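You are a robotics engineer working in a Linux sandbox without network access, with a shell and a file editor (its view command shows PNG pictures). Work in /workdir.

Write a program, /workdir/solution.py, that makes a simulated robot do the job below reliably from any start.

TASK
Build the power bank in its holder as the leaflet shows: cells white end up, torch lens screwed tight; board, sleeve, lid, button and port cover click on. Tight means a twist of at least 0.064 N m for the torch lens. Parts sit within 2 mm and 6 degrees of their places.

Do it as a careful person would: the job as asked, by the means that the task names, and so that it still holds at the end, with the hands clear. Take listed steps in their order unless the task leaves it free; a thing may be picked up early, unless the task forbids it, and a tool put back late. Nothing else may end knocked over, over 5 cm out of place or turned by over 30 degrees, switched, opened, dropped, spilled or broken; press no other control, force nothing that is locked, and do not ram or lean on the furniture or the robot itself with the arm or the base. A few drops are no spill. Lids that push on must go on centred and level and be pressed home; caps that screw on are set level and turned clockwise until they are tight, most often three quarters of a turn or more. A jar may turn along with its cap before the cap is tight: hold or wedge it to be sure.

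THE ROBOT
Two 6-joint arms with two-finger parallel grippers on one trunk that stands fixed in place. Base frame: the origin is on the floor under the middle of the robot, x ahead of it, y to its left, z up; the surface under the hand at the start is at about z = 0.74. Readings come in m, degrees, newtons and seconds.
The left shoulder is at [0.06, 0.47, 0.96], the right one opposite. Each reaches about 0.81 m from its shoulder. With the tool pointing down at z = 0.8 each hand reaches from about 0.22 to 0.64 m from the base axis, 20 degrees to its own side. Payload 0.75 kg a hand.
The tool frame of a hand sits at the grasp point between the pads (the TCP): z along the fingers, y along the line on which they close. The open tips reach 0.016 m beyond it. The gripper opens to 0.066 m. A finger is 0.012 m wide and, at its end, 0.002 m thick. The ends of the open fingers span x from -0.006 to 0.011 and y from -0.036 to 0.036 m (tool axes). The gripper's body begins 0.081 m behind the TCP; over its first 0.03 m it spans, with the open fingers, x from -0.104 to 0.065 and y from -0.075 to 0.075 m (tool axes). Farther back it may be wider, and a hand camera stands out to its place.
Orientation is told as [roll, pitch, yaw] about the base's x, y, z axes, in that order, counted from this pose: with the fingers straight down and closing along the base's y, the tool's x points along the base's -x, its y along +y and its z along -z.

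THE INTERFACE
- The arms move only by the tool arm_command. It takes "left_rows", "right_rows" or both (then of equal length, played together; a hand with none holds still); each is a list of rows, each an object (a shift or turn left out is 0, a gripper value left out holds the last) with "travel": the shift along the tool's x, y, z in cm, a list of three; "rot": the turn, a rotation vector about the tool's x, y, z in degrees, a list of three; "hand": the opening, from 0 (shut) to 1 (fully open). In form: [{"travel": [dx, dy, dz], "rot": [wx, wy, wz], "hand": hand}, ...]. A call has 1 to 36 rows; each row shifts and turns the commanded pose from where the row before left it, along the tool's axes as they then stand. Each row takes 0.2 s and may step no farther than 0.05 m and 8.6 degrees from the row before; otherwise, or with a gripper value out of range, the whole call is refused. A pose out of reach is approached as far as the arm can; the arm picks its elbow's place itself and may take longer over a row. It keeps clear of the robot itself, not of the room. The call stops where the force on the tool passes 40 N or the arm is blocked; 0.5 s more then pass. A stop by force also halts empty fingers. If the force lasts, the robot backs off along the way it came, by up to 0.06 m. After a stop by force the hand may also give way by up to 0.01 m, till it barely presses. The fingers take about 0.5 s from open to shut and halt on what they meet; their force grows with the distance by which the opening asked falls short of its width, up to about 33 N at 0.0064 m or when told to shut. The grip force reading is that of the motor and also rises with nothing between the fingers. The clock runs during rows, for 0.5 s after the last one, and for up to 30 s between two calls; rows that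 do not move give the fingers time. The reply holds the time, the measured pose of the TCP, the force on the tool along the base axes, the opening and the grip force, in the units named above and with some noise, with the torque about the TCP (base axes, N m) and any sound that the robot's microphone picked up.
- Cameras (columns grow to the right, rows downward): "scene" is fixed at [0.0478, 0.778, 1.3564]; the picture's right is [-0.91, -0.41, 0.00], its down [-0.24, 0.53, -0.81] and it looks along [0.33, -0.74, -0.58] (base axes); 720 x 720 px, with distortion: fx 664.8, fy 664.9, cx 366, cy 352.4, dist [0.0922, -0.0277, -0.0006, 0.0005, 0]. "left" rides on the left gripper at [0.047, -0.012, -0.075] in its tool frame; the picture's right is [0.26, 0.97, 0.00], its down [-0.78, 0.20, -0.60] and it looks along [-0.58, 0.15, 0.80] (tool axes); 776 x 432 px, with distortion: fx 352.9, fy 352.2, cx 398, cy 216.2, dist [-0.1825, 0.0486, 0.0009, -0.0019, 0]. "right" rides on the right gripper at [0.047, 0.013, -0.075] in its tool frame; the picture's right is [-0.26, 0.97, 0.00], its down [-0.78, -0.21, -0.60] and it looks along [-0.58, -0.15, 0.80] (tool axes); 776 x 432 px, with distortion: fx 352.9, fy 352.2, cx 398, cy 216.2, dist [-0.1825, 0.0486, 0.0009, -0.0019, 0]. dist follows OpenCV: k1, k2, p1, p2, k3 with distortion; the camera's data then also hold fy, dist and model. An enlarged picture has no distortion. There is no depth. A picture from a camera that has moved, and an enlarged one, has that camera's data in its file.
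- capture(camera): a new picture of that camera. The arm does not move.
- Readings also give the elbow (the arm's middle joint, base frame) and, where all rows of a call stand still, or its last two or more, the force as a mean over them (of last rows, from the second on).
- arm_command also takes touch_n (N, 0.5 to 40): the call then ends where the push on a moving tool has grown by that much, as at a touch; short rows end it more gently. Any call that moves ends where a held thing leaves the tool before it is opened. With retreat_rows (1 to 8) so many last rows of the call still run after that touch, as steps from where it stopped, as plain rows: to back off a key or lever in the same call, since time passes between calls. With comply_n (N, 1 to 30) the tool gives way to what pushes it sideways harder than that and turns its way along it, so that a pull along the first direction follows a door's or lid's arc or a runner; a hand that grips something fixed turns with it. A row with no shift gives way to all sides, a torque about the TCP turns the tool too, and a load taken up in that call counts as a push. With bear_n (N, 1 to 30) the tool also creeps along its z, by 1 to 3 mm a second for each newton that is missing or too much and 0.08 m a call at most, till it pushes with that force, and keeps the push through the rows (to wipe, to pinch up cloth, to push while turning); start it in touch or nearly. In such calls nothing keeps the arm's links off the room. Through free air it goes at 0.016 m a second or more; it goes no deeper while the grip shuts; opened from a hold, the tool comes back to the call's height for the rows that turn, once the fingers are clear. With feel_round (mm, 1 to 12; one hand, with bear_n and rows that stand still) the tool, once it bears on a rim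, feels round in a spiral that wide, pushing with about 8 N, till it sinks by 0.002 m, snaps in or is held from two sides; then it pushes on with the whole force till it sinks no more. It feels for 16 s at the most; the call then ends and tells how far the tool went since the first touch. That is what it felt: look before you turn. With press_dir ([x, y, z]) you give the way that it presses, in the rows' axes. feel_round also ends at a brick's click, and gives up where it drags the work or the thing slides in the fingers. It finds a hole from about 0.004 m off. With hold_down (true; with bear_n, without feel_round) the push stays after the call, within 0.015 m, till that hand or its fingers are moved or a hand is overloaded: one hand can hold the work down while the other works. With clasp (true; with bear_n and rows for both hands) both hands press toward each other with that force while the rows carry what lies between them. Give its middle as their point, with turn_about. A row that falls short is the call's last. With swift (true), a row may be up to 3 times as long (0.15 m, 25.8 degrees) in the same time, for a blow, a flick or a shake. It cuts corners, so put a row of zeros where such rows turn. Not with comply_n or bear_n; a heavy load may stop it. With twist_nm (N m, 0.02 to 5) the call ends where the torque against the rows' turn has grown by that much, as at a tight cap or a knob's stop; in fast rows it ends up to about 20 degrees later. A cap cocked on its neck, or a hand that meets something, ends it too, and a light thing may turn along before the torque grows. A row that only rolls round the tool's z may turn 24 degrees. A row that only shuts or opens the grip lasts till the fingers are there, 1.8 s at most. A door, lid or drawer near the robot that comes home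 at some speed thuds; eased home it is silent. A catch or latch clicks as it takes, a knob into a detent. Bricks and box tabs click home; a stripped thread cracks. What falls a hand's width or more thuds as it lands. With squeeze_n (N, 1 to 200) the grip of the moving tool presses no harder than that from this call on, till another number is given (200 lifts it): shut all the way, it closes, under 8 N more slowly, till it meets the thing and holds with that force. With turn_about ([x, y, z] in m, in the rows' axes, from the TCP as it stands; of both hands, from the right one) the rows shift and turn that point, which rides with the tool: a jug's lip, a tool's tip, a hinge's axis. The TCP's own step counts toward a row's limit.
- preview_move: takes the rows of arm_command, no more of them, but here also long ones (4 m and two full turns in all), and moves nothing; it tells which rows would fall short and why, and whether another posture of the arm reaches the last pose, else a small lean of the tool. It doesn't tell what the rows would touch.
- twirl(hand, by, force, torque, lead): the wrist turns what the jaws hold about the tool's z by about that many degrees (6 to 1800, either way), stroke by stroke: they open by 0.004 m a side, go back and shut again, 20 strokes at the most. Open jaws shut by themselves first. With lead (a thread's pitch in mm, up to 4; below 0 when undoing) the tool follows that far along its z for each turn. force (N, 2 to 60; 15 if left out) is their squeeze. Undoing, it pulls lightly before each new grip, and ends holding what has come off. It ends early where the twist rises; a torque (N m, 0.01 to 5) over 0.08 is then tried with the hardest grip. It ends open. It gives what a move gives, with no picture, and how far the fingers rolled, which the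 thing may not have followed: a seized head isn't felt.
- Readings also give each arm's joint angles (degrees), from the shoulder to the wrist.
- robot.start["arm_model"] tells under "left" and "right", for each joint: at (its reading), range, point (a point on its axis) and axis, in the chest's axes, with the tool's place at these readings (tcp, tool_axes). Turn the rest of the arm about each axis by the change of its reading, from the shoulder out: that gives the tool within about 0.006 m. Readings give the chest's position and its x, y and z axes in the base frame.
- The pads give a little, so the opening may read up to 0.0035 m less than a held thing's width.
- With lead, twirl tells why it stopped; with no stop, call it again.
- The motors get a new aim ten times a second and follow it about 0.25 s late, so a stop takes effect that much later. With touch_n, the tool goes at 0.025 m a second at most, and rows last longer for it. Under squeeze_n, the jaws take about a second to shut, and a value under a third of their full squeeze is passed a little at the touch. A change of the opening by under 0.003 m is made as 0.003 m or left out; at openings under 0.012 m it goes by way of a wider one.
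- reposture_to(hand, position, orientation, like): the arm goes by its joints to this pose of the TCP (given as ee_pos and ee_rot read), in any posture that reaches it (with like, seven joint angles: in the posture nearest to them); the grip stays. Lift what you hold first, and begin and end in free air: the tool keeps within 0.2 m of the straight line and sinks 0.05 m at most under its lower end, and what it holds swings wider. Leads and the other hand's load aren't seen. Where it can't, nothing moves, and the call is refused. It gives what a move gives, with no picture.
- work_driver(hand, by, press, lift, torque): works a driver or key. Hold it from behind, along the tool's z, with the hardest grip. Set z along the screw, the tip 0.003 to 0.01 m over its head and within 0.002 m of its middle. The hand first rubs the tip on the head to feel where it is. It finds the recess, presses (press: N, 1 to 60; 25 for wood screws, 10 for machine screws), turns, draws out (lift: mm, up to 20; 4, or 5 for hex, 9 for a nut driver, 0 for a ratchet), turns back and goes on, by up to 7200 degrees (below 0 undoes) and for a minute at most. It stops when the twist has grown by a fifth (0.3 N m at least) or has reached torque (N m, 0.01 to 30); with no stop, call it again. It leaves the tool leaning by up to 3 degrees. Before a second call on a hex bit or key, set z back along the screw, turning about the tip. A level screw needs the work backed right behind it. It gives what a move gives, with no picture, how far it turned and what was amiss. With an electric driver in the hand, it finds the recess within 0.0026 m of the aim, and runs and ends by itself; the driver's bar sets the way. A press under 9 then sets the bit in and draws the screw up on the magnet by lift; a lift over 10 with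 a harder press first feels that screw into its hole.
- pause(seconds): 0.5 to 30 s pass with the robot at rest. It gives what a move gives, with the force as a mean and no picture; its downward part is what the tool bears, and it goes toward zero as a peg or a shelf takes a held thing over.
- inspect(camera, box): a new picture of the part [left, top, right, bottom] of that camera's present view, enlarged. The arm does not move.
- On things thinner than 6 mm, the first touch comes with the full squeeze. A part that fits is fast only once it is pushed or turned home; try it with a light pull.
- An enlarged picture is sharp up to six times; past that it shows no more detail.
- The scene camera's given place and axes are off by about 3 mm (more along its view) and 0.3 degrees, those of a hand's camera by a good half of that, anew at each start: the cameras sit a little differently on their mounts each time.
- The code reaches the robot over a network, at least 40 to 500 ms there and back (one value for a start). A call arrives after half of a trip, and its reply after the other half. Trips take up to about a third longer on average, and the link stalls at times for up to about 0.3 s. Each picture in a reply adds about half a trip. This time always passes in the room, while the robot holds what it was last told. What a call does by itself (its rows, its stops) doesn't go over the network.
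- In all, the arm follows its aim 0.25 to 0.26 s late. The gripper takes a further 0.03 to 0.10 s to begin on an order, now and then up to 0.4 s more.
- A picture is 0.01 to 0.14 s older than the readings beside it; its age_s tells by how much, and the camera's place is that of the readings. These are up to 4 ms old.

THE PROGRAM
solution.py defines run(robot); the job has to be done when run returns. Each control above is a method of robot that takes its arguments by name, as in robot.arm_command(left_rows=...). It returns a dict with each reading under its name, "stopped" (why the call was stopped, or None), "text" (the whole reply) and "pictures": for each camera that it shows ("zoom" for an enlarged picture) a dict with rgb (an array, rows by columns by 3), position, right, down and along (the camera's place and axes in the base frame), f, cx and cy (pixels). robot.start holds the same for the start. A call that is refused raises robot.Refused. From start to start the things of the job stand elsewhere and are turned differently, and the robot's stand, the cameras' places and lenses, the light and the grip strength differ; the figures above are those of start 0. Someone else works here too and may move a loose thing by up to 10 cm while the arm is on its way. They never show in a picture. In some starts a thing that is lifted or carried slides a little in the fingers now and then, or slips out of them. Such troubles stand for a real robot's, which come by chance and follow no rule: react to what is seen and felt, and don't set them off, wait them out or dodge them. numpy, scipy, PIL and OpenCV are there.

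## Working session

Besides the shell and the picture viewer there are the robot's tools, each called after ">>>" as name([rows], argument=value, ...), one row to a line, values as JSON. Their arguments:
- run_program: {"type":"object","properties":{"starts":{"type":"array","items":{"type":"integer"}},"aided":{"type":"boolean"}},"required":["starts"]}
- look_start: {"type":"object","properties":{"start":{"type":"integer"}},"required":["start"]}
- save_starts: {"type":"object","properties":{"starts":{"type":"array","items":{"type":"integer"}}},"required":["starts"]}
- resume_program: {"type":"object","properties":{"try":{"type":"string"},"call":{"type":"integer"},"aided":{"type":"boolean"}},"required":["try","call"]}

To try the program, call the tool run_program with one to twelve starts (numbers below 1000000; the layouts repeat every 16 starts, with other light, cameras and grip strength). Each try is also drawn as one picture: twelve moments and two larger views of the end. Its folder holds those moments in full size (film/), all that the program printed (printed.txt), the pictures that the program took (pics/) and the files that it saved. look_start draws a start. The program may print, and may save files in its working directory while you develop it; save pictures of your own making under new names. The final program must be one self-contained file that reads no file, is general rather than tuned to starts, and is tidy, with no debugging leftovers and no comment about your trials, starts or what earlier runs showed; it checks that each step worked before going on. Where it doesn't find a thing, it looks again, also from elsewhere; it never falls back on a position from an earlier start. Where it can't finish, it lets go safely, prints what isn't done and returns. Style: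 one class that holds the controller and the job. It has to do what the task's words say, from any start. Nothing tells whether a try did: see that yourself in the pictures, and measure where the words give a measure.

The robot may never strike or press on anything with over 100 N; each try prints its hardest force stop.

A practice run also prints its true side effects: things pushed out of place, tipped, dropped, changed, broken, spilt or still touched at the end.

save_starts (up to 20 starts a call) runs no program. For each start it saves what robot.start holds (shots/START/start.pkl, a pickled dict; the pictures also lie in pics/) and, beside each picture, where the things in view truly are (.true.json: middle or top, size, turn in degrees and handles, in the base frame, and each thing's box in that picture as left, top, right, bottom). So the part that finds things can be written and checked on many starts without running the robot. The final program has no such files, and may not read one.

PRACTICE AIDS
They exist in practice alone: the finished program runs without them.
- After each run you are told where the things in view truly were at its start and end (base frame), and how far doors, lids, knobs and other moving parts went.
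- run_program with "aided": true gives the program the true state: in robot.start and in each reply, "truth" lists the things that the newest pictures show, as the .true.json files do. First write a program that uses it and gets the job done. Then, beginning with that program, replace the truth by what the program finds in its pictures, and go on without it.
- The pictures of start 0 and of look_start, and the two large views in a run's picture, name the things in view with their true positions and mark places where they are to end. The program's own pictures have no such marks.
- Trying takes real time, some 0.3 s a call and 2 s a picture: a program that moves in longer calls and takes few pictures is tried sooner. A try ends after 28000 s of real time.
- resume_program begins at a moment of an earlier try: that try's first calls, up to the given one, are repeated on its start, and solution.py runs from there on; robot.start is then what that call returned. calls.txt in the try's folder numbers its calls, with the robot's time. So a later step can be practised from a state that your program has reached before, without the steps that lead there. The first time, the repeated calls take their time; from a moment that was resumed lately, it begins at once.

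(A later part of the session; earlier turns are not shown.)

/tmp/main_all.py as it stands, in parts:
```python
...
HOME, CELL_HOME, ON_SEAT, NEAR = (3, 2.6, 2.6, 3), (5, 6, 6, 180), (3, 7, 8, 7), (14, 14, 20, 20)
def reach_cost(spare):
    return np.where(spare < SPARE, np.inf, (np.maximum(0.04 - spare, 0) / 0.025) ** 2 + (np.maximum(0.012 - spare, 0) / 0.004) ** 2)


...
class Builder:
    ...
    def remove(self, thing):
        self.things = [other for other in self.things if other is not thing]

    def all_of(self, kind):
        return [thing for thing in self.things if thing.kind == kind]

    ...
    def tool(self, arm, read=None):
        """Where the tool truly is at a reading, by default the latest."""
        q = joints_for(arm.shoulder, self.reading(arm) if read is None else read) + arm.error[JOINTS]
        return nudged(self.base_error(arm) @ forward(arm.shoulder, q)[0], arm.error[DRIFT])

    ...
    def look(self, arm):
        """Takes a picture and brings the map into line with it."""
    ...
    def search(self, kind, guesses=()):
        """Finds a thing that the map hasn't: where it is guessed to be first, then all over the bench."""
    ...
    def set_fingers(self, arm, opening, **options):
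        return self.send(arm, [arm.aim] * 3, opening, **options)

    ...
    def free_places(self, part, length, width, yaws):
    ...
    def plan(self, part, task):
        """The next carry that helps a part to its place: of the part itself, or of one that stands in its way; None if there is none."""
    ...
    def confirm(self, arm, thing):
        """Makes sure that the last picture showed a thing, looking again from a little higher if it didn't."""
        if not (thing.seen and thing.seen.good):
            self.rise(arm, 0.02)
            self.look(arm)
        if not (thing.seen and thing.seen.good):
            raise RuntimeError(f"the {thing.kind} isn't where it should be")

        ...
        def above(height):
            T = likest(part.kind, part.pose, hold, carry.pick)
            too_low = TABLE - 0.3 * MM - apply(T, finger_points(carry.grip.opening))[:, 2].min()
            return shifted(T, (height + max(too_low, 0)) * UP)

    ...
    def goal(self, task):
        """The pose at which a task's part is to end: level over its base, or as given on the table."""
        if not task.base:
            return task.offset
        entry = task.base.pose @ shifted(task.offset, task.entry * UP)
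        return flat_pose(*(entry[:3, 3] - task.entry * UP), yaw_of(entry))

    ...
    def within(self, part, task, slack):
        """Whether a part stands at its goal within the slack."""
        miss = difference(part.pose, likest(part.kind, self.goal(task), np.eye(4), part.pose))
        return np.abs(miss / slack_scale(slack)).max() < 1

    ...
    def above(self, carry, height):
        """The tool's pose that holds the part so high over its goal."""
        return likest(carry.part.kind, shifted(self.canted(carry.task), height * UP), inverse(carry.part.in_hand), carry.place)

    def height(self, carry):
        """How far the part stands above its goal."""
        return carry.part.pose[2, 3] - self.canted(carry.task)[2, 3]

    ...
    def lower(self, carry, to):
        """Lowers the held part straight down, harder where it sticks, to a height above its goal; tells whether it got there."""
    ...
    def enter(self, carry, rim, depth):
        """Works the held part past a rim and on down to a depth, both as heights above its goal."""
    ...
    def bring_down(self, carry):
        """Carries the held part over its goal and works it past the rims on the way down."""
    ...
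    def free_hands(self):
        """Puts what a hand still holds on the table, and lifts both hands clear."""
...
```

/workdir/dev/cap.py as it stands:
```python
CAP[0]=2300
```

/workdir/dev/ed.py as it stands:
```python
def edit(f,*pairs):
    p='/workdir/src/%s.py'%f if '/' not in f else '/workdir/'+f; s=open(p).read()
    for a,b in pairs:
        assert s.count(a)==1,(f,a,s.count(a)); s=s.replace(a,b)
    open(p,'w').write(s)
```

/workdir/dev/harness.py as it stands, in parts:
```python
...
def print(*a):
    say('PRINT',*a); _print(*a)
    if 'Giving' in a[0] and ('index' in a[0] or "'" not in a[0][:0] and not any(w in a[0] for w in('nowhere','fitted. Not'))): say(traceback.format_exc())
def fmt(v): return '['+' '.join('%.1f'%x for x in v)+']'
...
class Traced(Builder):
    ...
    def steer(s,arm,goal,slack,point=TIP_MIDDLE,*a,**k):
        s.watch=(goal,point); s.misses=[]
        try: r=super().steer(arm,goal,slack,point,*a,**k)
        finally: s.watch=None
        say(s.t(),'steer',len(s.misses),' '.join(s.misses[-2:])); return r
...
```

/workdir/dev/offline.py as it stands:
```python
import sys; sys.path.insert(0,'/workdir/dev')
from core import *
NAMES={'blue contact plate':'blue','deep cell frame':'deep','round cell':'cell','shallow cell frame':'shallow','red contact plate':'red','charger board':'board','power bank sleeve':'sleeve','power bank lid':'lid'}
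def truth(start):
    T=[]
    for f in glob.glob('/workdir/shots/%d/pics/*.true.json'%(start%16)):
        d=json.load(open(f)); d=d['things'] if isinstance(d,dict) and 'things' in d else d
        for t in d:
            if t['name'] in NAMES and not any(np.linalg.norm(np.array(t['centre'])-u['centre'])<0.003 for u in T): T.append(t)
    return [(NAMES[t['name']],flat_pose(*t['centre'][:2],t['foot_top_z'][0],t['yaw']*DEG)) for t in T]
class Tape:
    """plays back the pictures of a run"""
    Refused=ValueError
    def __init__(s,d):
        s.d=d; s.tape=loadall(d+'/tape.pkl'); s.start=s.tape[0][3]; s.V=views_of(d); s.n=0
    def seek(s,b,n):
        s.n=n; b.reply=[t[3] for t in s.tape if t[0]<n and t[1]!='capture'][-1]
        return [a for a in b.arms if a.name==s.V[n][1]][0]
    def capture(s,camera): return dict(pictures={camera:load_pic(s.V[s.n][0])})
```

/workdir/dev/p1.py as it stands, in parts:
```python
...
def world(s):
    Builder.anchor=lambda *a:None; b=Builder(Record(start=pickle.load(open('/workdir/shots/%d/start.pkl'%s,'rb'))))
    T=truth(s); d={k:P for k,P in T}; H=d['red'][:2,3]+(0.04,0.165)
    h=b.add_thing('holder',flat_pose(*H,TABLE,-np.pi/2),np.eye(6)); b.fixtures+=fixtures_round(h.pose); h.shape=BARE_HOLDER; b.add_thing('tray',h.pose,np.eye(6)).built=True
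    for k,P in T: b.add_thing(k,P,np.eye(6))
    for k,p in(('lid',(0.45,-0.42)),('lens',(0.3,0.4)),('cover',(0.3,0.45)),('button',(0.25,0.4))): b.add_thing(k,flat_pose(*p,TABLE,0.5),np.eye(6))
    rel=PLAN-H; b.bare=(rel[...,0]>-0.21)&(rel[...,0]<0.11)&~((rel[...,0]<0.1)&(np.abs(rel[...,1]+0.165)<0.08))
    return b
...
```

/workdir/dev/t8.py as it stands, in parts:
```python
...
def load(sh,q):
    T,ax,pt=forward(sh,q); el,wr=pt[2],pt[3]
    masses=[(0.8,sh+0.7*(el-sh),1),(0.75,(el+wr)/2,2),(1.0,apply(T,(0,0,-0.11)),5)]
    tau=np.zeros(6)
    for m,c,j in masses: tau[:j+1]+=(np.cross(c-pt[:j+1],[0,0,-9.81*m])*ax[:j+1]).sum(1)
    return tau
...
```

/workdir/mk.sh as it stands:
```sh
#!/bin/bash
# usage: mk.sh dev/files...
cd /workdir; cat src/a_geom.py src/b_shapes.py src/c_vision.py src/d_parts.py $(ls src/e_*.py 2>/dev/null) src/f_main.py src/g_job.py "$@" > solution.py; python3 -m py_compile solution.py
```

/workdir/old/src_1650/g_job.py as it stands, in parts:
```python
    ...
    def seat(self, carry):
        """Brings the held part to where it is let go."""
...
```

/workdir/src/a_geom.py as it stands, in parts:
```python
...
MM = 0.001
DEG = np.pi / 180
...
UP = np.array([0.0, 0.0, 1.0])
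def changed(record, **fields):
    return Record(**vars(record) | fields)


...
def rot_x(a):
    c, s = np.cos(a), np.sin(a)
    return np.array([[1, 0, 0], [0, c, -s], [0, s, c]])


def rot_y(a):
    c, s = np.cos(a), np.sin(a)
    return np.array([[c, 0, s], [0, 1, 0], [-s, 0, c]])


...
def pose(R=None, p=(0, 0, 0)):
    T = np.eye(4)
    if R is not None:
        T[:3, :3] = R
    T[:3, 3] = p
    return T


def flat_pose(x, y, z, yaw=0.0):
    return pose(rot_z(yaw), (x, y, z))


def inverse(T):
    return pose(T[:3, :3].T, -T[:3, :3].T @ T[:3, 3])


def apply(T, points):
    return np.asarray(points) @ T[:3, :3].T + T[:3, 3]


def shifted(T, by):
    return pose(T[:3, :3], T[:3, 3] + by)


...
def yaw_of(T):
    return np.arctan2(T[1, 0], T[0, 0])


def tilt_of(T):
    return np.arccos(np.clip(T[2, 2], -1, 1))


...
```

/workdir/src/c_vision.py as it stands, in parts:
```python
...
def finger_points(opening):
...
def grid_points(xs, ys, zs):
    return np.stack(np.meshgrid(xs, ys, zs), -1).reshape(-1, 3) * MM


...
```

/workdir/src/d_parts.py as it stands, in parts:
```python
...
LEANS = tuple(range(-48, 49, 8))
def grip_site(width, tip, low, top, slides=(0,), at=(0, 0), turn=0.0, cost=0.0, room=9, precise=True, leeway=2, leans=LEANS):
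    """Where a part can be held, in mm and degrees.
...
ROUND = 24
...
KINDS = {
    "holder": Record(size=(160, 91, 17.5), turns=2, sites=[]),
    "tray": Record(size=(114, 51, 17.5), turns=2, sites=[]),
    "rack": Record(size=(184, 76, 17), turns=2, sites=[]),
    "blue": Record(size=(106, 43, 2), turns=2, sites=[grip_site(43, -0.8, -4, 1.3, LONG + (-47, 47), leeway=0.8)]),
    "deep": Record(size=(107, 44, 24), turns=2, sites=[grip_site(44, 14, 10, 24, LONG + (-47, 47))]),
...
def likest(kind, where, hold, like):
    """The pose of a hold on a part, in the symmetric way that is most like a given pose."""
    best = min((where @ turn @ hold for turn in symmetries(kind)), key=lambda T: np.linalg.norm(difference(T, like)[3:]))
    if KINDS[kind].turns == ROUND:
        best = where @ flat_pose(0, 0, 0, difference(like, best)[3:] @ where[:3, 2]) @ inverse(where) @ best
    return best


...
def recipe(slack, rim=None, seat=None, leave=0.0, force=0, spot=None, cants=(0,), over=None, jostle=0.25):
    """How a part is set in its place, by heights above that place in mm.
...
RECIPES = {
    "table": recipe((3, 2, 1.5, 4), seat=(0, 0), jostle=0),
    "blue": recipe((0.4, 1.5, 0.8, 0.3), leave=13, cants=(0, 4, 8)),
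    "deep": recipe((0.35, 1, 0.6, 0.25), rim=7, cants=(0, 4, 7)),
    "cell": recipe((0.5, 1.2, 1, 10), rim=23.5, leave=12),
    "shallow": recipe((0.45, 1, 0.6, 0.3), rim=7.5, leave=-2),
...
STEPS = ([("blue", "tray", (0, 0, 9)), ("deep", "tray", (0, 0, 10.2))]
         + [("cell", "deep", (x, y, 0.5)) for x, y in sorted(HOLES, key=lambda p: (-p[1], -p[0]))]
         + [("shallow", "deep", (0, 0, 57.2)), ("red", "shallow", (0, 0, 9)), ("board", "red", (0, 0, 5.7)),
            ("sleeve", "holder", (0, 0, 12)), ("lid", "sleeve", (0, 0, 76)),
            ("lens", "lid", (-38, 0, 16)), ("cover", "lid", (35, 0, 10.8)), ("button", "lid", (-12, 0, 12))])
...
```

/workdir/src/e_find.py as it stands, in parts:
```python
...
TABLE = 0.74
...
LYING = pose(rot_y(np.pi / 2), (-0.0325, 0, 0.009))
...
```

```bash
cd /workdir; cat src/a_geom.py | sed -n 95,208p; awk '/PLAN sleeve.*direct/{c++} c>=2' runs/032_start96/log.txt | cut -c1-150 | sed 's/ cpu.*//' | head -28
```

```text
def spread_of(shift, turn):
    """The covariance of a twist from its standard deviations in mm and degrees."""
    return np.diag(np.r_[np.broadcast_to(shift, 3) * MM, np.broadcast_to(turn, 3) * DEG] ** 2)


def yaw_of(T):
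    return np.arctan2(T[1, 0], T[0, 0])


def tilt_of(T):
    return np.arccos(np.clip(T[2, 2], -1, 1))


def wrap(angle, period=2 * np.pi):
    return (angle + period / 2) % period - period / 2


def unit(v):
    v = np.asarray(v, float)
    return v / np.maximum(np.linalg.norm(v, axis=-1, keepdims=True), 1e-12)


def skew(v):
    return np.array([[0, -v[2], v[1]], [v[2], 0, -v[0]], [-v[1], v[0], 0]])


def orthonormal(R):
    u, _, vt = np.linalg.svd(R)
    return u @ vt


def between(A, B, step, turn):
    """Poses on the straight way from A to B, A left out."""
    d = difference(B, A)
    n = int(max(1, np.ceil(np.linalg.norm(d[:3]) / step), np.ceil(np.linalg.norm(d[3:]) / turn)))
    return [nudged(A, d * k / n) for k in range(1, n + 1)]


# ---------------------------------------------------------------- kinematics

UPPER_ARM = np.array([0.05955, 0.0, 0.30])
FOREARM = 0.30
WRIST = 0.19974
LONGEST = 0.603
JOINT_LOW = np.array([-175, -104, 2, -175, -105, -175]) * DEG
JOINT_HIGH = np.array([175, 70, 178, 175, 126, 175]) * DEG


def forward(shoulder, q):
    """The tool's pose, and the axis of each joint with a point on it."""
    R1 = rot_z(q[0])
    R2 = R1 @ rot_y(q[1])
    R3 = R2 @ rot_y(q[2])
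    R4 = R3 @ rot_z(q[3])
    R5 = R4 @ rot_y(q[4])
    elbow = shoulder + R2 @ UPPER_ARM
    wrist = elbow + FOREARM * R3[:, 2]
    axes = np.array([UP, R1[:, 1], R1[:, 1], R3[:, 2], R4[:, 1], R5[:, 2]])
    points = np.array([shoulder, shoulder, elbow, wrist, wrist, wrist])
    return pose(R5 @ rot_z(q[5]), wrist + WRIST * R5[:, 2]), axes, points


def jacobian(shoulder, q, at=None):
    """How a point that rides with the tool (the TCP if none is given) shifts and turns with each joint."""
    T, axes, points = forward(shoulder, q)
    return np.vstack([np.cross(axes, (T[:3, 3] if at is None else at) - points).T, axes.T])


def spare_reach(shoulder, wrist):
    """How much farther out the wrist could go at its height before the elbow is straight or the shoulder at its stop."""
    w = wrist - shoulder
    out, _, up = rot_y(JOINT_HIGH[1] - 0.7 * DEG) @ UPPER_ARM
    straight = np.sqrt(np.maximum(LONGEST ** 2 - w[..., 2] ** 2, 0.01))
    stopped = out + np.sqrt(np.maximum(FOREARM ** 2 - np.minimum(w[..., 2] - up, 0) ** 2, 0))
    return np.minimum(straight, stopped) - np.hypot(w[..., 0], w[..., 1])


def wrist_of(T):
    return T[..., :3, 3] - WRIST * T[..., :3, 2]


def drawn_in(shoulder, T, spare=0.0):
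    """T shifted level toward the shoulder till so much reach is to spare."""
    return shifted(T, unit((wrist_of(T) - shoulder) * (1, 1, 0)) * min(spare_reach(shoulder, wrist_of(T)) - spare, 0))


def joints_for(shoulder, T):
    """The elbow-up joint angles for a tool pose; for one out of reach, those of the stretched arm."""
    w = wrist_of(T) - shoulder
    upper, offset = np.linalg.norm(UPPER_ARM), np.arctan2(UPPER_ARM[0], UPPER_ARM[2])
    bend = np.arccos(np.clip((w @ w - upper ** 2 - FOREARM ** 2) / (2 * upper * FOREARM), -1, 1))
    lean = np.arctan2(np.hypot(w[0], w[1]), w[2]) - np.arctan2(FOREARM * np.sin(bend), upper + FOREARM * np.cos(bend))
    waist = np.arctan2(w[1], w[0])
    R = (rot_z(waist) @ rot_y(lean + bend)).T @ T[:3, :3]
    return np.array([waist, lean - offset, bend + offset, np.arctan2(R[1, 2], R[0, 2]),
                     np.arccos(np.clip(R[2, 2], -1, 1)), np.arctan2(R[2, 1], -R[2, 0])])


def read_pose(reply, hand):
    roll, pitch, yaw = np.array(reply[hand + "_ee_rot"]) * DEG
    return pose(rot_z(yaw) @ rot_y(pitch) @ rot_x(roll) @ DOWN, reply[hand + "_ee_pos"])


def read_angles(T):
    """A tool's orientation as the robot tells it."""
    R = T[:3, :3] @ DOWN
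    return (np.array([np.arctan2(R[2, 1], R[2, 2]), -np.arcsin(R[2, 0]), yaw_of(R)]) / DEG).tolist()


def camera_pose(picture):
    return pose(orthonormal(np.array([picture["right"], picture["down"], picture["along"]], float).T), picture["position"])

463 817s PLAN sleeve [334.8 40.0 740.1 -0.1 -0.2 -0.1] left direct cost 0.7 lean -8 at [-0.0 0.0 74.0]
466 826s look l holder:12/1.00/0 shallow?:70/0.30/2 sleeve:344/0.74/1 
468 828s look l holder:12/0.83/0 shallow?:70/0.20/2 sleeve:365/0.77/1 
469 831s steer 1 [-0.0 -0.1 0.9 -0.1 -0.1 -0.0]
470 832s attach sleeve width 50.5 33.1
472 834s look l holder?:0/0.00/0 shallow?:34/0.24/2 sleeve:354/0.97/1 hand[-0.3 -0.1 -0.0 0.3 -0.0 0.0]
475 843s look l holder?:8/0.88/0 shallow:81/0.79/1 sleeve:353/0.99/0 hand[-0.3 -0.1 -0.0 0.3 -0.0 0.0]
477 844s look l holder?:4/1.00/0 shallow:83/0.80/2 sleeve:344/0.99/0 hand[-0.3 -0.1 -0.0 0.3 -0.0 0.0]
    f 478 [-0.8 -3.2 59.7 -0.4 0.4 -0.1] F [-0.7 1.7 -0.4]
    f 479 [-1.1 -3.2 52.0 -0.4 0.4 0.1] F [1.1 -0.6 0.6]
    f 480 [-1.9 -3.2 45.8 -0.4 0.5 -0.1] F [0.9 -0.5 1.2]
    f 481 [-1.8 -2.7 39.6 -0.5 0.6 -0.1] F [-1.0 -0.2 -0.5]
    f 482 [-1.3 -2.4 33.4 -0.3 0.3 0.1] F [1.0 -0.6 0.5]
    f 483 [-2.3 -3.4 26.6 -0.5 0.6 -0.2] F [1.1 0.1 1.0]
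    f 484 [0.7 -1.4 27.1 -0.2 0.0 -0.0] F [1.4 -1.9 -0.3]
485 856s look l holder?:0/0.00/0 shallow:84/0.60/3 sleeve:244/0.98/0 hand[-0.2 -0.1 0.0 0.3 -0.0 0.1]
    f 486 [0.3 -0.3 19.6 -0.1 0.2 -0.0] F [-0.3 0.6 0.8]
    f 487 [0.3 -0.5 14.2 -0.2 0.2 -0.0] F [0.4 -0.2 0.3]
    f 488 [0.7 0.2 8.9 0.0 0.1 -0.3] F [0.6 -0.9 0.6]
    f 489 [-0.8 -1.6 11.0 -0.3 0.4 -0.0] F [3.9 -3.9 -1.5]
490 863s look l holder?:0/0.00/0 shallow:95/0.47/2 sleeve:244/0.95/0 hand[-0.2 -0.1 0.0 0.3 -0.0 0.1]
    f 491 [-0.3 -0.3 1.4 -0.1 0.2 -0.1] F [-1.3 2.1 1.9]
   push 32
    p 492 [0.0 0.2 -0.2] F [0.7 -0.5 6.8]
    p 493 [0.0 0.3 -0.4] F [0.5 -0.2 12.1]
    p 494 [0.3 0.5 -0.9] F [2.0 -1.5 19.6]
   ! 495 ['heard: snap']
    p 495 [0.5 0.5 -1.9] F [3.6 -2.6 22.8]
```

```bash
cd /workdir; cat > /tmp/e1.py <<'E'
import sys; sys.path.insert(0,'/workdir/dev')
from ed import edit
edit('g_job',
('''        def above(height):
            T = likest(part.kind, part.pose, hold, carry.pick)
            too_low = TABLE - 0.3 * MM - apply(T, finger_points(carry.grip.opening))[:, 2].min()
''','''        def above(height):
            T = shifted(likest(part.kind, part.pose, hold, carry.pick), -min(self.empty_grasps, 2) * 1.2 * MM * UP)
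            too_low = TABLE - 0.3 * MM - apply(T, finger_points(carry.grip.opening))[:, 2].min()
'''),
('''            self.set_fingers(arm, grip.opening, squeeze_n=200)
            raise RuntimeError(f"the fingers missed the {part.kind}")
''','''            self.set_fingers(arm, grip.opening, squeeze_n=200)
            self.empty_grasps += 1
            raise RuntimeError(f"the fingers missed the {part.kind}")
        self.empty_grasps = 0
'''),
('''        return task.force and self.within(part, task, ON_SEAT)
''','''        return self.threaded(part, task) or (task.force and self.within(part, task, ON_SEAT))

    def threaded(self, part, task):
        """Whether a part stands round the one that it has to pass, which it would drag along if it were pulled off."""
        return task and task.over and self.within(part, task, (8, task.top / MM - 3, 10, 10))
'''),
('''    def lower(self, carry, to):
        """Lowers the held part straight down, harder where it sticks, to a height above its goal; tells whether it got there."""
        arm, point, stalls = carry.arm, carry.part.in_hand[:3, 3], 0
        line = shifted(self.tool(arm), -self.height(carry) * UP)
''','''    def lower(self, carry, line, to):
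        """Lowers the held part, harder where it sticks, till the tool is so high above a pose; tells whether it got there."""
        arm, point, stalls = carry.arm, carry.part.in_hand[:3, 3], 0
'''),
('''            if sunk and self.lower(carry, depth):''','''            if sunk and self.lower(carry, shifted(self.tool(carry.arm), -landings[-1] * UP), depth):'''),
('''        mark, highest = carry.part.in_hand[:3, 3], -np.inf
        for attempt in range(36):''','''        mark, highest = carry.part.in_hand[:3, 3], -np.inf
        for attempt in range(16 if task.over else 36):'''),
('''        """Carries the held part over its goal and works it past the rims on the way down."""
        task, first = carry.task, carry''','''        """Carries the held part over its goal, and down round the part that it has to pass."""
        task, first = carry.task, carry'''),
('''            self.enter(first, task.top, task.rim + 0.005)
        if task.rim:
            self.enter(carry, task.rim, task.leave if task.seat is None else task.seat[0] + 0.005)
''','''            self.steer(carry.arm, self.above(first, task.top + 0.005), (1, 2, 0.8, 0.8), carry.part.in_hand[:3, 3])
            self.enter(first, task.top, task.top - 0.008)
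            self.lower(carry, self.above(carry, 0), task.rim + 0.005)
'''),
('''            self.bring_down(carry)
        if task.seat is not None and''','''            self.bring_down(carry)
        if task.rim and self.height(carry) > task.rim - 0.005:
            self.enter(carry, task.rim, task.leave if task.seat is None else task.seat[0] + 0.005)
        if task.seat is not None and'''),
('''    def free_hands(self):
        """Puts what a hand still holds on the table, and lifts both hands clear."""''','''    def free_hands(self, task=None):
        """Puts down what a hand still holds, on the table if it comes away freely, and lifts both hands clear."""'''),
('''                if part := arm.held:
''','''                if (part := arm.held) and not self.threaded(part, task):
'''),
('''                self.failures += [carry] if carry else []
                self.free_hands()''','''                self.failures += [carry] if carry else []
                self.free_hands(task)'''),
)
edit('f_main',('''        self.failures = []
''','''        self.failures = []
        self.empty_grasps = 0
'''))
E
python3 /tmp/e1.py; ./mk.sh dev/harness.py dev/cap.py; cat dev/dry.py; python3 - <<'E'
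import json,glob
f=sorted(glob.glob('/workdir/shots/0/pics/*scene.true.json')+glob.glob('/workdir/shots/0/*scene.true.json'))
print(f); d=json.load(open(f[0])); print(str(d)[:1500])
E
```

```text
# dry run of solution.py against an ideal robot whose looks always succeed, to catch slips of the pen
import sys,os,pickle,numpy as np
sys.path.insert(0,'/workdir/dev'); import p1
W=p1.world(int(sys.argv[1]) if len(sys.argv)>1 else 0)
os.makedirs('/tmp/dry',exist_ok=True); os.chdir('/tmp/dry')
exec(compile(open('/workdir/solution.py').read(),'/workdir/solution.py','exec'))
from scipy.spatial.transform import Rotation as Ro
class Dry:
    Refused=ValueError
    def __init__(s):
        s.start=W.robot.start; s.T={h:read_pose(s.start,h) for h in HANDS}; s.M={h:inverse(s.T[h])@camera_pose(s.start['pictures'][h]) for h in HANDS}; s.r={k:v for k,v in s.start.items() if k not in('arm_model','pictures')}; s.r['stopped']=None; s.r['text']=''
    def arm_command(s,**kw):
        if 'twist_nm' in kw and s.c>=4: kw={k:v[:1] if k.endswith('rows') else v for k,v in kw.items()}
        for h in HANDS:
            for row in kw.get(h+'_rows',[]):
                assert np.linalg.norm(row['travel'])<5 and np.linalg.norm(row['rot'])<8.6
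                s.T[h]=s.T[h]@pose(rotation(np.array(row['rot'])*DEG),np.array(row['travel'])/100); s.r['t']+=0.2
                if 'hand' in row: s.r[h+'_width']=max(row['hand']*0.066,G[0]-0.0012)
            s.r[h+'_ee_pos']=s.T[h][:3,3].copy(); s.r[h+'_ee_rot']=Ro.from_matrix(s.T[h][:3,:3]@DOWN).as_euler('xyz',degrees=True)
        s.r['t']+=0.5; s.r['text']=''; s.r['stopped']='twist' if 'twist_nm' in kw and s.count()>4 else None; return dict(s.r)
    c=0
    def count(s): s.c+=1; return s.c
    def twirl(s,**kw): return dict(s.r)
    reposture_to=twirl
    def capture(s,camera):
        C=s.T[camera]@s.M[camera]; p=dict(s.start['pictures'][camera]); p.update(position=C[:3,3],right=C[:3,0],down=C[:3,1],along=C[:3,2])
        return dict(pictures={camera:p})
G=[0]
looseness=lambda s,q:(np.zeros(6),np.full(6,1e-6))
_grasp=Builder.grasp
def grasp(s,arm,part,grip,*a,**k): G[0]=grip.width; _grasp(s,arm,part,grip,*a,**k)
Builder.grasp=grasp
def survey(s,*a):
    if not s.things:
        s.view_from(s.arms[0],s.vantage(s.arms[0],(0.3,0.3,1.09),(0.4,0.3,0.74)))
        for t in W.things: t.kind=='tray' or s.add_thing(t.kind,t.pose,np.eye(6)*1e-6)
        while s.missing('cell'): s.add_thing('cell',flat_pose(0.3,0.3+0.03*s.missing('cell'),TABLE),np.eye(6)*1e-6)
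        s.fixtures=W.fixtures; s.bare=W.bare
Builder.survey=survey
Builder.match=lambda s,v,t,w=0: Record(good=True,count=50,whole=50,share=1,surprise=0,spread=np.eye(6)*1e-8)
Builder.examine=lambda *a: Record(share=1); Builder.vote=lambda *a: 1
def push(s,arm,task,f,p,*a,_p=Builder.push):
    T=s.tool(arm); r=_p(s,arm,task,f,p,*a); s.slide(arm,T); s.snapped|=f>20 and not (arm.held and arm.held.kind in('lid','cover')); return r
Builder.push=push
run(Dry()); print(open('log.txt').read()[-1500:])
['/workdir/shots/0/pics/000_scene.true.json']
{'time_s': 0.0, 'things': [{'name': 'blue contact plate', 'centre': [0.34, -0.058, 0.752], 'size': [0.106, 0.043, 0.002], 'yaw': -89.0, 'tilt': 0, 'foot_top_z': [0.751, 0.753], 'box': [390, 321, 438, 361]}, {'name': 'deep cell frame', 'centre': [0.35, 0.19, 0.752], 'size': [0.107, 0.044, 0.024], 'yaw': -177.0, 'tilt': 0, 'foot_top_z': [0.74, 0.764], 'box': [297, 407, 385, 462]}, {'name': 'round cell', 'centre': [0.535, 0.416, 0.776], 'size': [0.018, 0.018, 0.065], 'yaw': -88.0, 'tilt': 0, 'foot_top_z': [0.744, 0.809], 'box': [90, 470, 118, 514]}, {'name': 'round cell', 'centre': [0.536, 0.38, 0.776], 'size': [0.018, 0.018, 0.065], 'yaw': -88.0, 'tilt': 0, 'foot_top_z': [0.744, 0.809], 'box': [113, 449, 139, 492]}, {'name': 'round cell', 'centre': [0.537, 0.344, 0.776], 'size': [0.018, 0.018, 0.065], 'yaw': -88.0, 'tilt': 0, 'foot_top_z': [0.744, 0.809], 'box': [133, 430, 157, 471]}, {'name': 'round cell', 'centre': [0.538, 0.308, 0.776], 'size': [0.018, 0.018, 0.065], 'yaw': -88.0, 'tilt': 0, 'foot_top_z': [0.744, 0.809], 'box': [153, 412, 174, 451]}, {'name': 'round cell', 'centre': [0.55, 0.151, 0.772], 'size': [0.018, 0.018, 0.065], 'yaw': 78.0, 'tilt': 0, 'foot_top_z': [0.74, 0.805], 'box': [220, 347, 238, 390]}, {'name': 'round cell',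 'centre': [0.347, 0.423, 0.772], 'size': [0.018, 0.018, 0.065], 'yaw': -90.0, 'tilt': 0, 'foot_top_z': [0.74, 0.805], 'box': [231, 533, 256, 586]}, {'name': 'round cell', 'centre': [0.356, 0.298, 0.772], 'size': [0.018, 0.018, 0.065], 'yaw'
```

```bash
cd /workdir; python3 dev/dry.py 0 | tail -5; cp -r src old/src_2210; cat > /tmp/e2.py <<'E'
import sys; sys.path.insert(0,'/workdir/dev')
from ed import edit
edit('c_vision',
('''            for crease, tint in enumerate(piece.tints):
                rows = np.flatnonzero(facing & (other == bool(crease)))
                if tint is not None and len(rows):
                    found.append((piece.point[rows], piece.out[rows], np.cross(piece.face[rows], piece.out[rows]), tint, number, rows))
''','''            behind = ((sight * piece.face).sum(1) < -0.04) & other & (piece.tints[0] != piece.tints[1])
            for shows, out, tint in zip((facing & ~other, facing & other, behind), (piece.out, piece.out, piece.face), piece.tints * 2):
                if tint is not None and len(rows := np.flatnonzero(shows)):
                    found.append((piece.point[rows], out[rows], np.cross(piece.face[rows], piece.out[rows]), tint, number, rows))
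'''))
edit('d_parts',
('''room=9, precise=True, leeway=2, leans=LEANS):''','''room=9, precise=True, leeway=2, leans=LEANS,
              flipped=False):'''),
('''    along them, room is how much wider the fingers open, leeway is how far off they may be in height, and a site that isn't
    precise serves only to fetch the part.
''','''    along them, room is how much wider the fingers open, leeway is how far off they may be in height, a site that isn't
    precise serves only to fetch the part, and one that is flipped is told for the part lying upside down.
'''),
('''leans=np.array(leans) * DEG)
''','''leans=np.array(leans) * DEG,
                  flipped=flipped)


def underside_site(length, width, height):
    slides = (0,) if length == width else np.linspace(-1, 1, 5) * (length / 2 - 6)
    return grip_site(width, max(height - 10, 0), max(height - 14, -1), height, slides, precise=False, leans=(-48, -44, 44, 48), flipped=True)
'''),
('''    for site in KINDS[kind].sites:
''','''    for site in KINDS[kind].sites + [underside_site(*KINDS[kind].size)] * (kind != "cell"):
        frame = inverse(resting(kind, rot_x(np.pi * site.flipped)))
'''),
('''grips.append(Record(pose=tool, pad''','''grips.append(Record(pose=frame @ tool, pad'''),
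('''def fallen(thing):''','''def resting(kind, R):
    """The pose of a part that is turned by R and stands centred on the origin."""
    length, width, height = KINDS[kind].size
    box = grid_points((-length / 2, length / 2), (-width / 2, width / 2), (0, height)) @ R.T
    return pose(R, -np.r_[box.mean(0)[:2], box[:, 2].min()])


def halfway(kind):
    """The poses on the way from upside down to upright: a thick part on its end, and a flat one tipped over its balance."""
    length, _, height = np.array(KINDS[kind].size) * MM
    if height > 0.4 * length:
        return [resting(kind, rot_y(np.pi / 2))]
    tipped = pose(rot_y(TIPPED), (length / 2, 0, 0.008)) @ pose(None, (-length / 2, 0, 0))
    return [tipped, tipped @ flat_pose(0, 0, 0, np.pi)][:3 - KINDS[kind].turns]


def fallen(thing):'''),
('''SMALL_PARTS = ("lens", "cover", "button")
''','''SMALL_PARTS = ("lens", "cover", "button")
TIPPED = 69 * DEG
'''),
('''    "blue": recipe(''','''    "tip": recipe((4, 3, 2, 5), jostle=0),
    "blue": recipe('''),
)
edit('e_find',('''LYING = pose(rot_y(np.pi / 2), (-0.0325, 0, 0.009))
''',''))
edit('g_job',
('''        """The poses in which a part could be put on the bare table, in the middle of the bench."""
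        length, width, height = KINDS[part.kind].size
        if KINDS[part.kind].turns != ROUND:
            return self.free_places(part, length, width, np.arange(0, 360 / KINDS[part.kind].turns, 15))
        spots = self.free_places(part, length + 10, width + 10, [0])
        if part.kind == "cell" and fallen(part):
            spots += [spot @ LYING for spot in self.free_places(part, height + 10, width + 25, np.arange(0, 360, 30))]
        return spots
''','''        """The poses in which a part could be put on the bare table, in the middle of the bench; a fallen one also halfway up."""
        (length, width, height), turns = KINDS[part.kind].size, KINDS[part.kind].turns
        room = 10 * (turns == ROUND)
        spots = self.free_places(part, length + room, width + room, np.arange(0, 360 / turns, 15))
        if fallen(part):
            places = self.free_places(part, max(length, height) + 10, width + 2.5 * room, np.arange(0, 360, 30))
            spots += [place @ tilt for place in places for tilt in halfway(part.kind)]
        return spots
'''),
('''        reach = [reach_cost(''','''        for corner in BODY_CORNERS:
            usable &= np.einsum("sj,gtj->sgt", spots[:, 2], holds @ corner) > TABLE + 0.006
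        reach = [reach_cost('''),
('''            task = changed(RECIPES["table"], base=None, offset=spots[index])
''','''            tips = np.isclose(tilt_of(spots[index]), TIPPED)
            task = changed(RECIPES["tip" if tips else "table"], base=None, offset=spots[index], tips=tips)
'''),
('''        if carry.cost == np.inf and part.kind == "cell" and fallen(part):
''','''        if carry.cost == np.inf and fallen(part):
'''),
('''        if abs(self.reply[arm.name + "_width"] + 0.0012 - grip.width) > 0.003:''',
 '''        arm.width = self.reply[arm.name + "_width"]
        if not (-0.003 if grip.precise else -0.005) < arm.width + 0.0012 - grip.width < 0.003:'''),
('''        self.look(arm)
        self.confirm(arm, part)

    def release(''','''        if task.tips:
            self.remove(part)
            self.search(part.kind, [flat_pose(*task.offset[:2, 3], TABLE, yaw_of(task.offset))])
        else:
            self.look(arm)
            self.confirm(arm, part)

    def release('''),
)
edit('d_parts',('''cants=cants, cant=0.0, jostle=jostle)''','''cants=cants, cant=0.0, jostle=jostle, tips=False)'''))
edit('f_main',('''< arm.grip.width - 0.005:''','''< arm.width - 0.0038:'''),
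('''grip=None, shaken=False))''','''grip=None, width=0.0,
                shaken=False))'''))
edit('c_vision',('''BODY_POINTS = np.vstack([''','''BODY_CORNERS = np.array([(0.068, 0, -0.07, 1), (-0.104, 0, -0.102, 1)])
BODY_POINTS = np.vstack(['''))
E
python3 /tmp/e2.py; cat dev/p1.py; cat dev/p4.py; cat dev/core.py
```

```text
PRINT The power bank is built.
left err [0.0 0.0 0.0 0.0 0.0 0.0] [0.0 0.0 0.0 0.0 0.0 0.0] [0.0 0.0 0.0 0.0 0.0 0.0] [0.0 0.0 0.0 0.0 0.0 0.0]
right err [0.0 0.0 0.0 0.0 0.0 0.0] [0.0 0.0 0.0 0.0 0.0 0.0] [0.0 0.0 0.0 0.0 0.0 0.0] [0.0 0.0 0.0 0.0 0.0 0.0]
626 829s END cpu 24

import sys,time; sys.path.insert(0,'/workdir/dev')
from offline import *
def world(s):
    Builder.anchor=lambda *a:None; b=Builder(Record(start=pickle.load(open('/workdir/shots/%d/start.pkl'%s,'rb'))))
    T=truth(s); d={k:P for k,P in T}; H=d['red'][:2,3]+(0.04,0.165)
    h=b.add_thing('holder',flat_pose(*H,TABLE,-np.pi/2),np.eye(6)); b.fixtures+=fixtures_round(h.pose); h.shape=BARE_HOLDER; b.add_thing('tray',h.pose,np.eye(6)).built=True
    for k,P in T: b.add_thing(k,P,np.eye(6))
    for k,p in(('lid',(0.45,-0.42)),('lens',(0.3,0.4)),('cover',(0.3,0.45)),('button',(0.25,0.4))): b.add_thing(k,flat_pose(*p,TABLE,0.5),np.eye(6))
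    rel=PLAN-H; b.bare=(rel[...,0]>-0.21)&(rel[...,0]<0.11)&~((rel[...,0]<0.1)&(np.abs(rel[...,1]+0.165)<0.08))
    return b
if __name__=='__main__':
  for s in map(int,sys.argv[1:]):
    b=world(s); out=[]; c0=time.process_time()
    for kind,base,at in STEPS:
        if not any(not t.built for t in b.all_of(kind)): continue
        task=Record(base=b.all_of(base)[0],offset=pose(None,np.array(at)*MM),**vars(RECIPES[kind])); part=b.loose_parts(kind,task)[0]; txt=kind[:3]
        for hop in range(9):
            c=b.plan(part,task)
            if not c: txt+=' NONE'; c=Record(task=task,part=part)
            else: txt+=' %s%.0f/%.0f'%(c.arm.name[0].upper(),c.grip.lean/DEG,c.cost)+('c%.0f'%(c.task.cant/DEG) if c.task.cant else '')+('*' if not c.grip.precise else '')+(c.part.kind[:3] if c.part is not part else '')
            c.part.pose=b.goal(c.task)
            if c.task.base: break
        part.built=True
        if kind!='cell' or 'NONE' in txt or hop: out.append(txt)
    print(s,'|'.join(out),'cpu %.0f'%(time.process_time()-c0),flush=True)
import sys; sys.path.insert(0,'/workdir/dev')
from p2 import *
def why(b,kind,end=False,part=None):
    part=part or [t for t in b.all_of(kind) if not t.built][0]; where=part.pose
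    if end: task=task_of(b,kind); where=shifted(b.canted(task),max(task.leave,0)*UP)
    named=[(t.kind,placed_solids(t)) for t in b.things if t is not part]+list(zip(('trunk','leaflet','wall'),[[f] for f in b.fixtures]))
    rows=[]
    for arm in b.arms:
        for g,holds in zip(grips_of(kind),holds_of(kind)):
            for T in where@holds:
                q=joints_for(arm.shoulder,T)
                if not upright_enough(T[2,:3]) or wrist_of(T)[0] < 0.2 or abs(q[3]) > 75 * DEG or not 12 * DEG < q[4] < 118 * DEG or abs(q[5]) > 167 * DEG: continue
                sp=b.spare(arm,T)
                if sp<-0.03: continue
                F,B=apply(T,finger_points(g.opening)),apply(T,BODY_POINTS)
                f=min((clearance(F,s),k) for k,s in named); d=min((clearance(B,s),k) for k,s in named)
                rows.append((min(f[0]-0.0015,d[0]-0.006,sp-SPARE),arm.name[0],'lean %.0f mid %s w%.0f yaw %.0f sp %.0f fing %.1f %s body %.1f %s'%(g.lean/DEG,fmt(apply(g.pose,g.pad)*1000),g.width*1000,yaw_of(T)/DEG,sp*1000,f[0]*1000,f[1],d[0]*1000,d[1])))
    for r in sorted(rows,reverse=True)[:6]: print('%.1f'%(r[0]*1000),*r[1:])
if __name__=='__main__': why(restore(sys.argv[1]),sys.argv[2],len(sys.argv)>3)
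import glob,os,sys,json,pickle
for _f in ['src/a_geom.py','src/b_shapes.py','src/c_vision.py','src/d_parts.py']+sorted(glob.glob('/workdir/src/e_*.py')):
    _p=os.path.join('/workdir',_f); exec(compile(open(_p).read(),_p,'exec'))
open('/tmp/main_all.py','w').write(open('/workdir/src/f_main.py').read()+open('/workdir/src/g_job.py').read())
exec(compile(open('/tmp/main_all.py').read(),'/tmp/main_all.py','exec'))
sys.path.insert(0,'/workdir/dev')
from mont import mont
np.set_printoptions(suppress=True,precision=2,linewidth=200)
U6=np.r_[[1000]*3,[1/DEG]*3]
def fmt(v): return '['+' '.join('%.1f'%x for x in v)+']'
def fp(T): return fmt(np.r_[T[:3,3]*1000,rotation_vector(T[:3,:3]@rot_z(-yaw_of(T)))[:2]/DEG,yaw_of(T)/DEG])
def loadall(path):
    out=[]
    with open(path,'rb') as f:
        while True:
            try: out.append(pickle.load(f))
            except EOFError: return out
def rundir(r):
    c=sorted(glob.glob('/workdir/runs/%03d_*'%int(r))) if str(r).isdigit() else [r]
    return c[0]
def load_pic(png):
    p=json.load(open(png[:-4]+'.json')); p['rgb']=cv2.imread(png)[:,:,::-1].copy(); return p
def views_of(r):
    """call number -> (view, things)"""
    d=rundir(r); tape=loadall(d+'/tape.pkl'); shots=[t for t in tape if t[1] in('capture','inspect')]
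    pngs=[p for p in sorted(glob.glob(d+'/pics/*.png'),key=lambda p:int(os.path.basename(p).split('_')[0])) if not os.path.basename(p).startswith('000')]
    pngs=pngs[len(pngs)-len(shots):] if len(pngs)>=len(shots) else pngs
    file={t[0]:p for t,p in zip(shots,pngs)}
    out={}
    for n,name,P,w,mount,things in loadall(d+'/views.pkl'):
        if n in file: out[n]=(file[n],name,P,w,mount,things)
    return out
def open_view(rec):
    f,name,P,w,mount,things=rec
    v=make_view(load_pic(f),finger_screens(w,mount)); v.pose=P; v.name=name; v.width=w; v.mount=mount
    return v,[Record(kind=k,pose=T,shape=SHAPES[k],good=g,held=h) for k,T,g,h in things]
def overlay(v,things,scale=2,crop=None,label=''):
    im=np.clip(v.rgb,0,255).astype(np.uint8)[:,:,::-1]
    x0,y0,x1,y1=crop or (0,0,*v.size)
    im=cv2.resize(im[y0:y1,x0:x1],None,fx=scale,fy=scale,interpolation=cv2.INTER_CUBIC)
    for t in things:
        e=outline(v,changed(t,others=[s for o in things if o is not t for s in placed_solids(o)],green=[]))
        if e is None: continue
        col=(0,255,255) if getattr(t,'good',True) else (255,0,255)
        for p in ((e.pixels-(x0,y0)+0.5)*scale-0.5): cv2.circle(im,(int(round(p[0])),int(round(p[1]))),0 if scale<1.5 else 1,col,-1)
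    cv2.putText(im,label,(4,16),0,0.55,(0,255,0),1)
    return im
def save(im,path='/workdir/dev/v/a.png'):
    if os.path.exists(path): os.remove(path)
    cv2.imwrite(path,im)
```

```bash
cd /workdir; cat > /tmp/e3.py <<'E'
import sys; sys.path.insert(0,'/workdir/dev')
from ed import edit
edit('d_parts',
('''def halfway(kind):
    """The poses on the way from upside down to upright: a thick part on its end, and a flat one tipped over its balance."""
    length, _, height = np.array(KINDS[kind].size) * MM
    if height > 0.4 * length:
        return [resting(kind, rot_y(np.pi / 2))]
    tipped = pose(rot_y(TIPPED), (length / 2, 0, 0.008)) @ pose(None, (-length / 2, 0, 0))
    return [tipped, tipped @ flat_pose(0, 0, 0, np.pi)][:3 - KINDS[kind].turns]
''','''def halfway(part):
    """The poses on the way to upright: a thick part that has fallen over on its end, a flat one tipped over its balance."""
    length, _, height = np.array(KINDS[part.kind].size) * MM
    if height > 0.4 * length:
        return [resting(part.kind, rot_y(np.pi / 2))] if tilt_of(part.pose) > 30 * DEG else []
    tipped = pose(rot_y(TIPPED), (length / 2, 0, 0.008)) @ pose(None, (-length / 2, 0, 0))
    return [tipped, tipped @ flat_pose(0, 0, 0, np.pi)][:3 - KINDS[part.kind].turns] if tilt_of(part.pose) > 120 * DEG else []
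'''))
edit('g_job',
('''        if fallen(part):
            places = self.free_places(part, max(length, height) + 10, width + 2.5 * room, np.arange(0, 360, 30))
            spots += [place @ tilt for place in places for tilt in halfway(part.kind)]
''','''        for tilt in halfway(part):
            spots += [spot @ tilt for spot in self.free_places(part, max(length, height) + 10, width + 2.5 * room, np.arange(0, 360, 30))]
'''))
E
python3 /tmp/e3.py
cat > dev/p6.py <<'E'
# plans for parts that lie the wrong way
import sys; sys.path.insert(0,'/workdir/dev')
from p1 import *
rng=np.random.default_rng(1)
for s in map(int,sys.argv[1:]):
  for kind,base,at in [x for x in STEPS if x[0]!='cell']:
    for name,R in [('flip',rot_x(np.pi))]+[('sidex',rot_x(np.pi/2))]*(kind in('sleeve','lens','button'))+[('edgex',rot_x(TIPPED)),('edgey',rot_y(TIPPED))]*(kind=='cover'):
        b=world(s); out=[]; c0=time.process_time(); part=b.all_of(kind)[0]
        for t in list(b.things):
            if t.kind=='cell': b.remove(t)
        H=b.all_of('holder')[0]
        task=changed(RECIPES[kind],kind=kind,base=H,offset=pose(None,(0,0,{'blue':.009,'deep':.01,'shallow':.067,'red':.076,'board':.082,'sleeve':.012,'lid':.088}.get(kind,.1))))
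        P=b.free_places(part,120,90,np.arange(0,360,15)); part.pose=P[rng.integers(len(P))]@resting(kind,R); txt=fmt(part.pose[:2,3]*1000)
        for hop in range(6):
            c=b.plan(part,task)
            if not c: txt+=' NONE'; break
            txt+=' %s%.0f/%.0f'%(c.arm.name[0].upper(),np.arccos(-c.grip.pose[2,2])/DEG,c.cost)+('*' if not c.grip.precise else '')+(c.part.kind[:3] if c.part is not part else '')+'>%.0f'%(tilt_of(b.goal(c.task))/DEG)
            c.part.pose=b.goal(c.task)
            if c.task.tips: c.part.pose=flat_pose(*c.part.pose[:2,3],TABLE,yaw_of(c.part.pose))
            if c.task.base: break
        print(s,kind,name,txt,'cpu %.0f'%(time.process_time()-c0),flush=True)
E
python3 dev/p6.py 0 5
```

```text
0 blue flip [428.0 360.0] L132/16*>69 L0/1>0 cpu 9
0 deep flip [408.0 340.0] L132/12*>69 L0/0>0 cpu 9
0 shallow flip [468.0 260.0] NONE cpu 6
0 red flip [508.0 240.0] NONE cpu 6
0 board flip [348.0 300.0] L8/7dee>0 L132/15*>69 L8/1>0 cpu 17
0 sleeve flip [388.0 340.0] L136/13*>90 L24/2>0 cpu 3
0 sleeve sidex [477.4 -180.4] R32/16*>0 L0/0>0 cpu 3
0 lid flip [488.0 400.0] NONE cpu 11
0 lens flip [388.0 320.0] L136/16*>90 L40/4>0 cpu 3
0 lens sidex [385.0 405.2] L40/4>0 cpu 1
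0 cover flip [488.0 320.0] NONE cpu 7
0 cover edgex [425.4 297.4] L24/2>0 cpu 1
0 cover edgey [405.4 -237.4] R48/8>0 cpu 2
0 button flip [488.0 280.0] L132/20*>90 L48/5>0 cpu 3
0 button sidex [403.7 -261.2] R8/7sle>0 R48/6>0 cpu 5
5 blue flip [448.0 360.0] L132/16*>69 L0/1>0 cpu 9
5 deep flip [488.0 320.0] L132/26*>69 L0/0>0 cpu 8
5 shallow flip [468.0 -240.0] NONE cpu 7
5 red flip [388.0 320.0] L132/15*>69 L0/0>0 cpu 3
5 board flip [368.0 360.0] L132/15*>69 L8/1>0 cpu 5
5 sleeve flip [528.0 280.0] L136/29*>90 L24/2>0 cpu 3
5 sleeve sidex [467.0 360.0] NONE cpu 7
5 lid flip [528.0 -260.0] NONE cpu 11
5 lens flip [468.0 400.0] L136/15*>90 L40/3>0 cpu 3
5 lens sidex [531.0 -274.8] R8/7lid>0 R48/15>0 L0/0>0 cpu 11
5 cover flip [428.0 400.0] NONE cpu 7
5 cover edgex [471.2 -261.9] R24/10>0 L0/0>0 cpu 2
5 cover edgey [504.4 401.0] L48/6>0 cpu 1
5 button flip [388.0 380.0] L136/19*>90 L48/5>0 cpu 3
5 button sidex [431.2 343.2] L48/5>0 cpu 1
```

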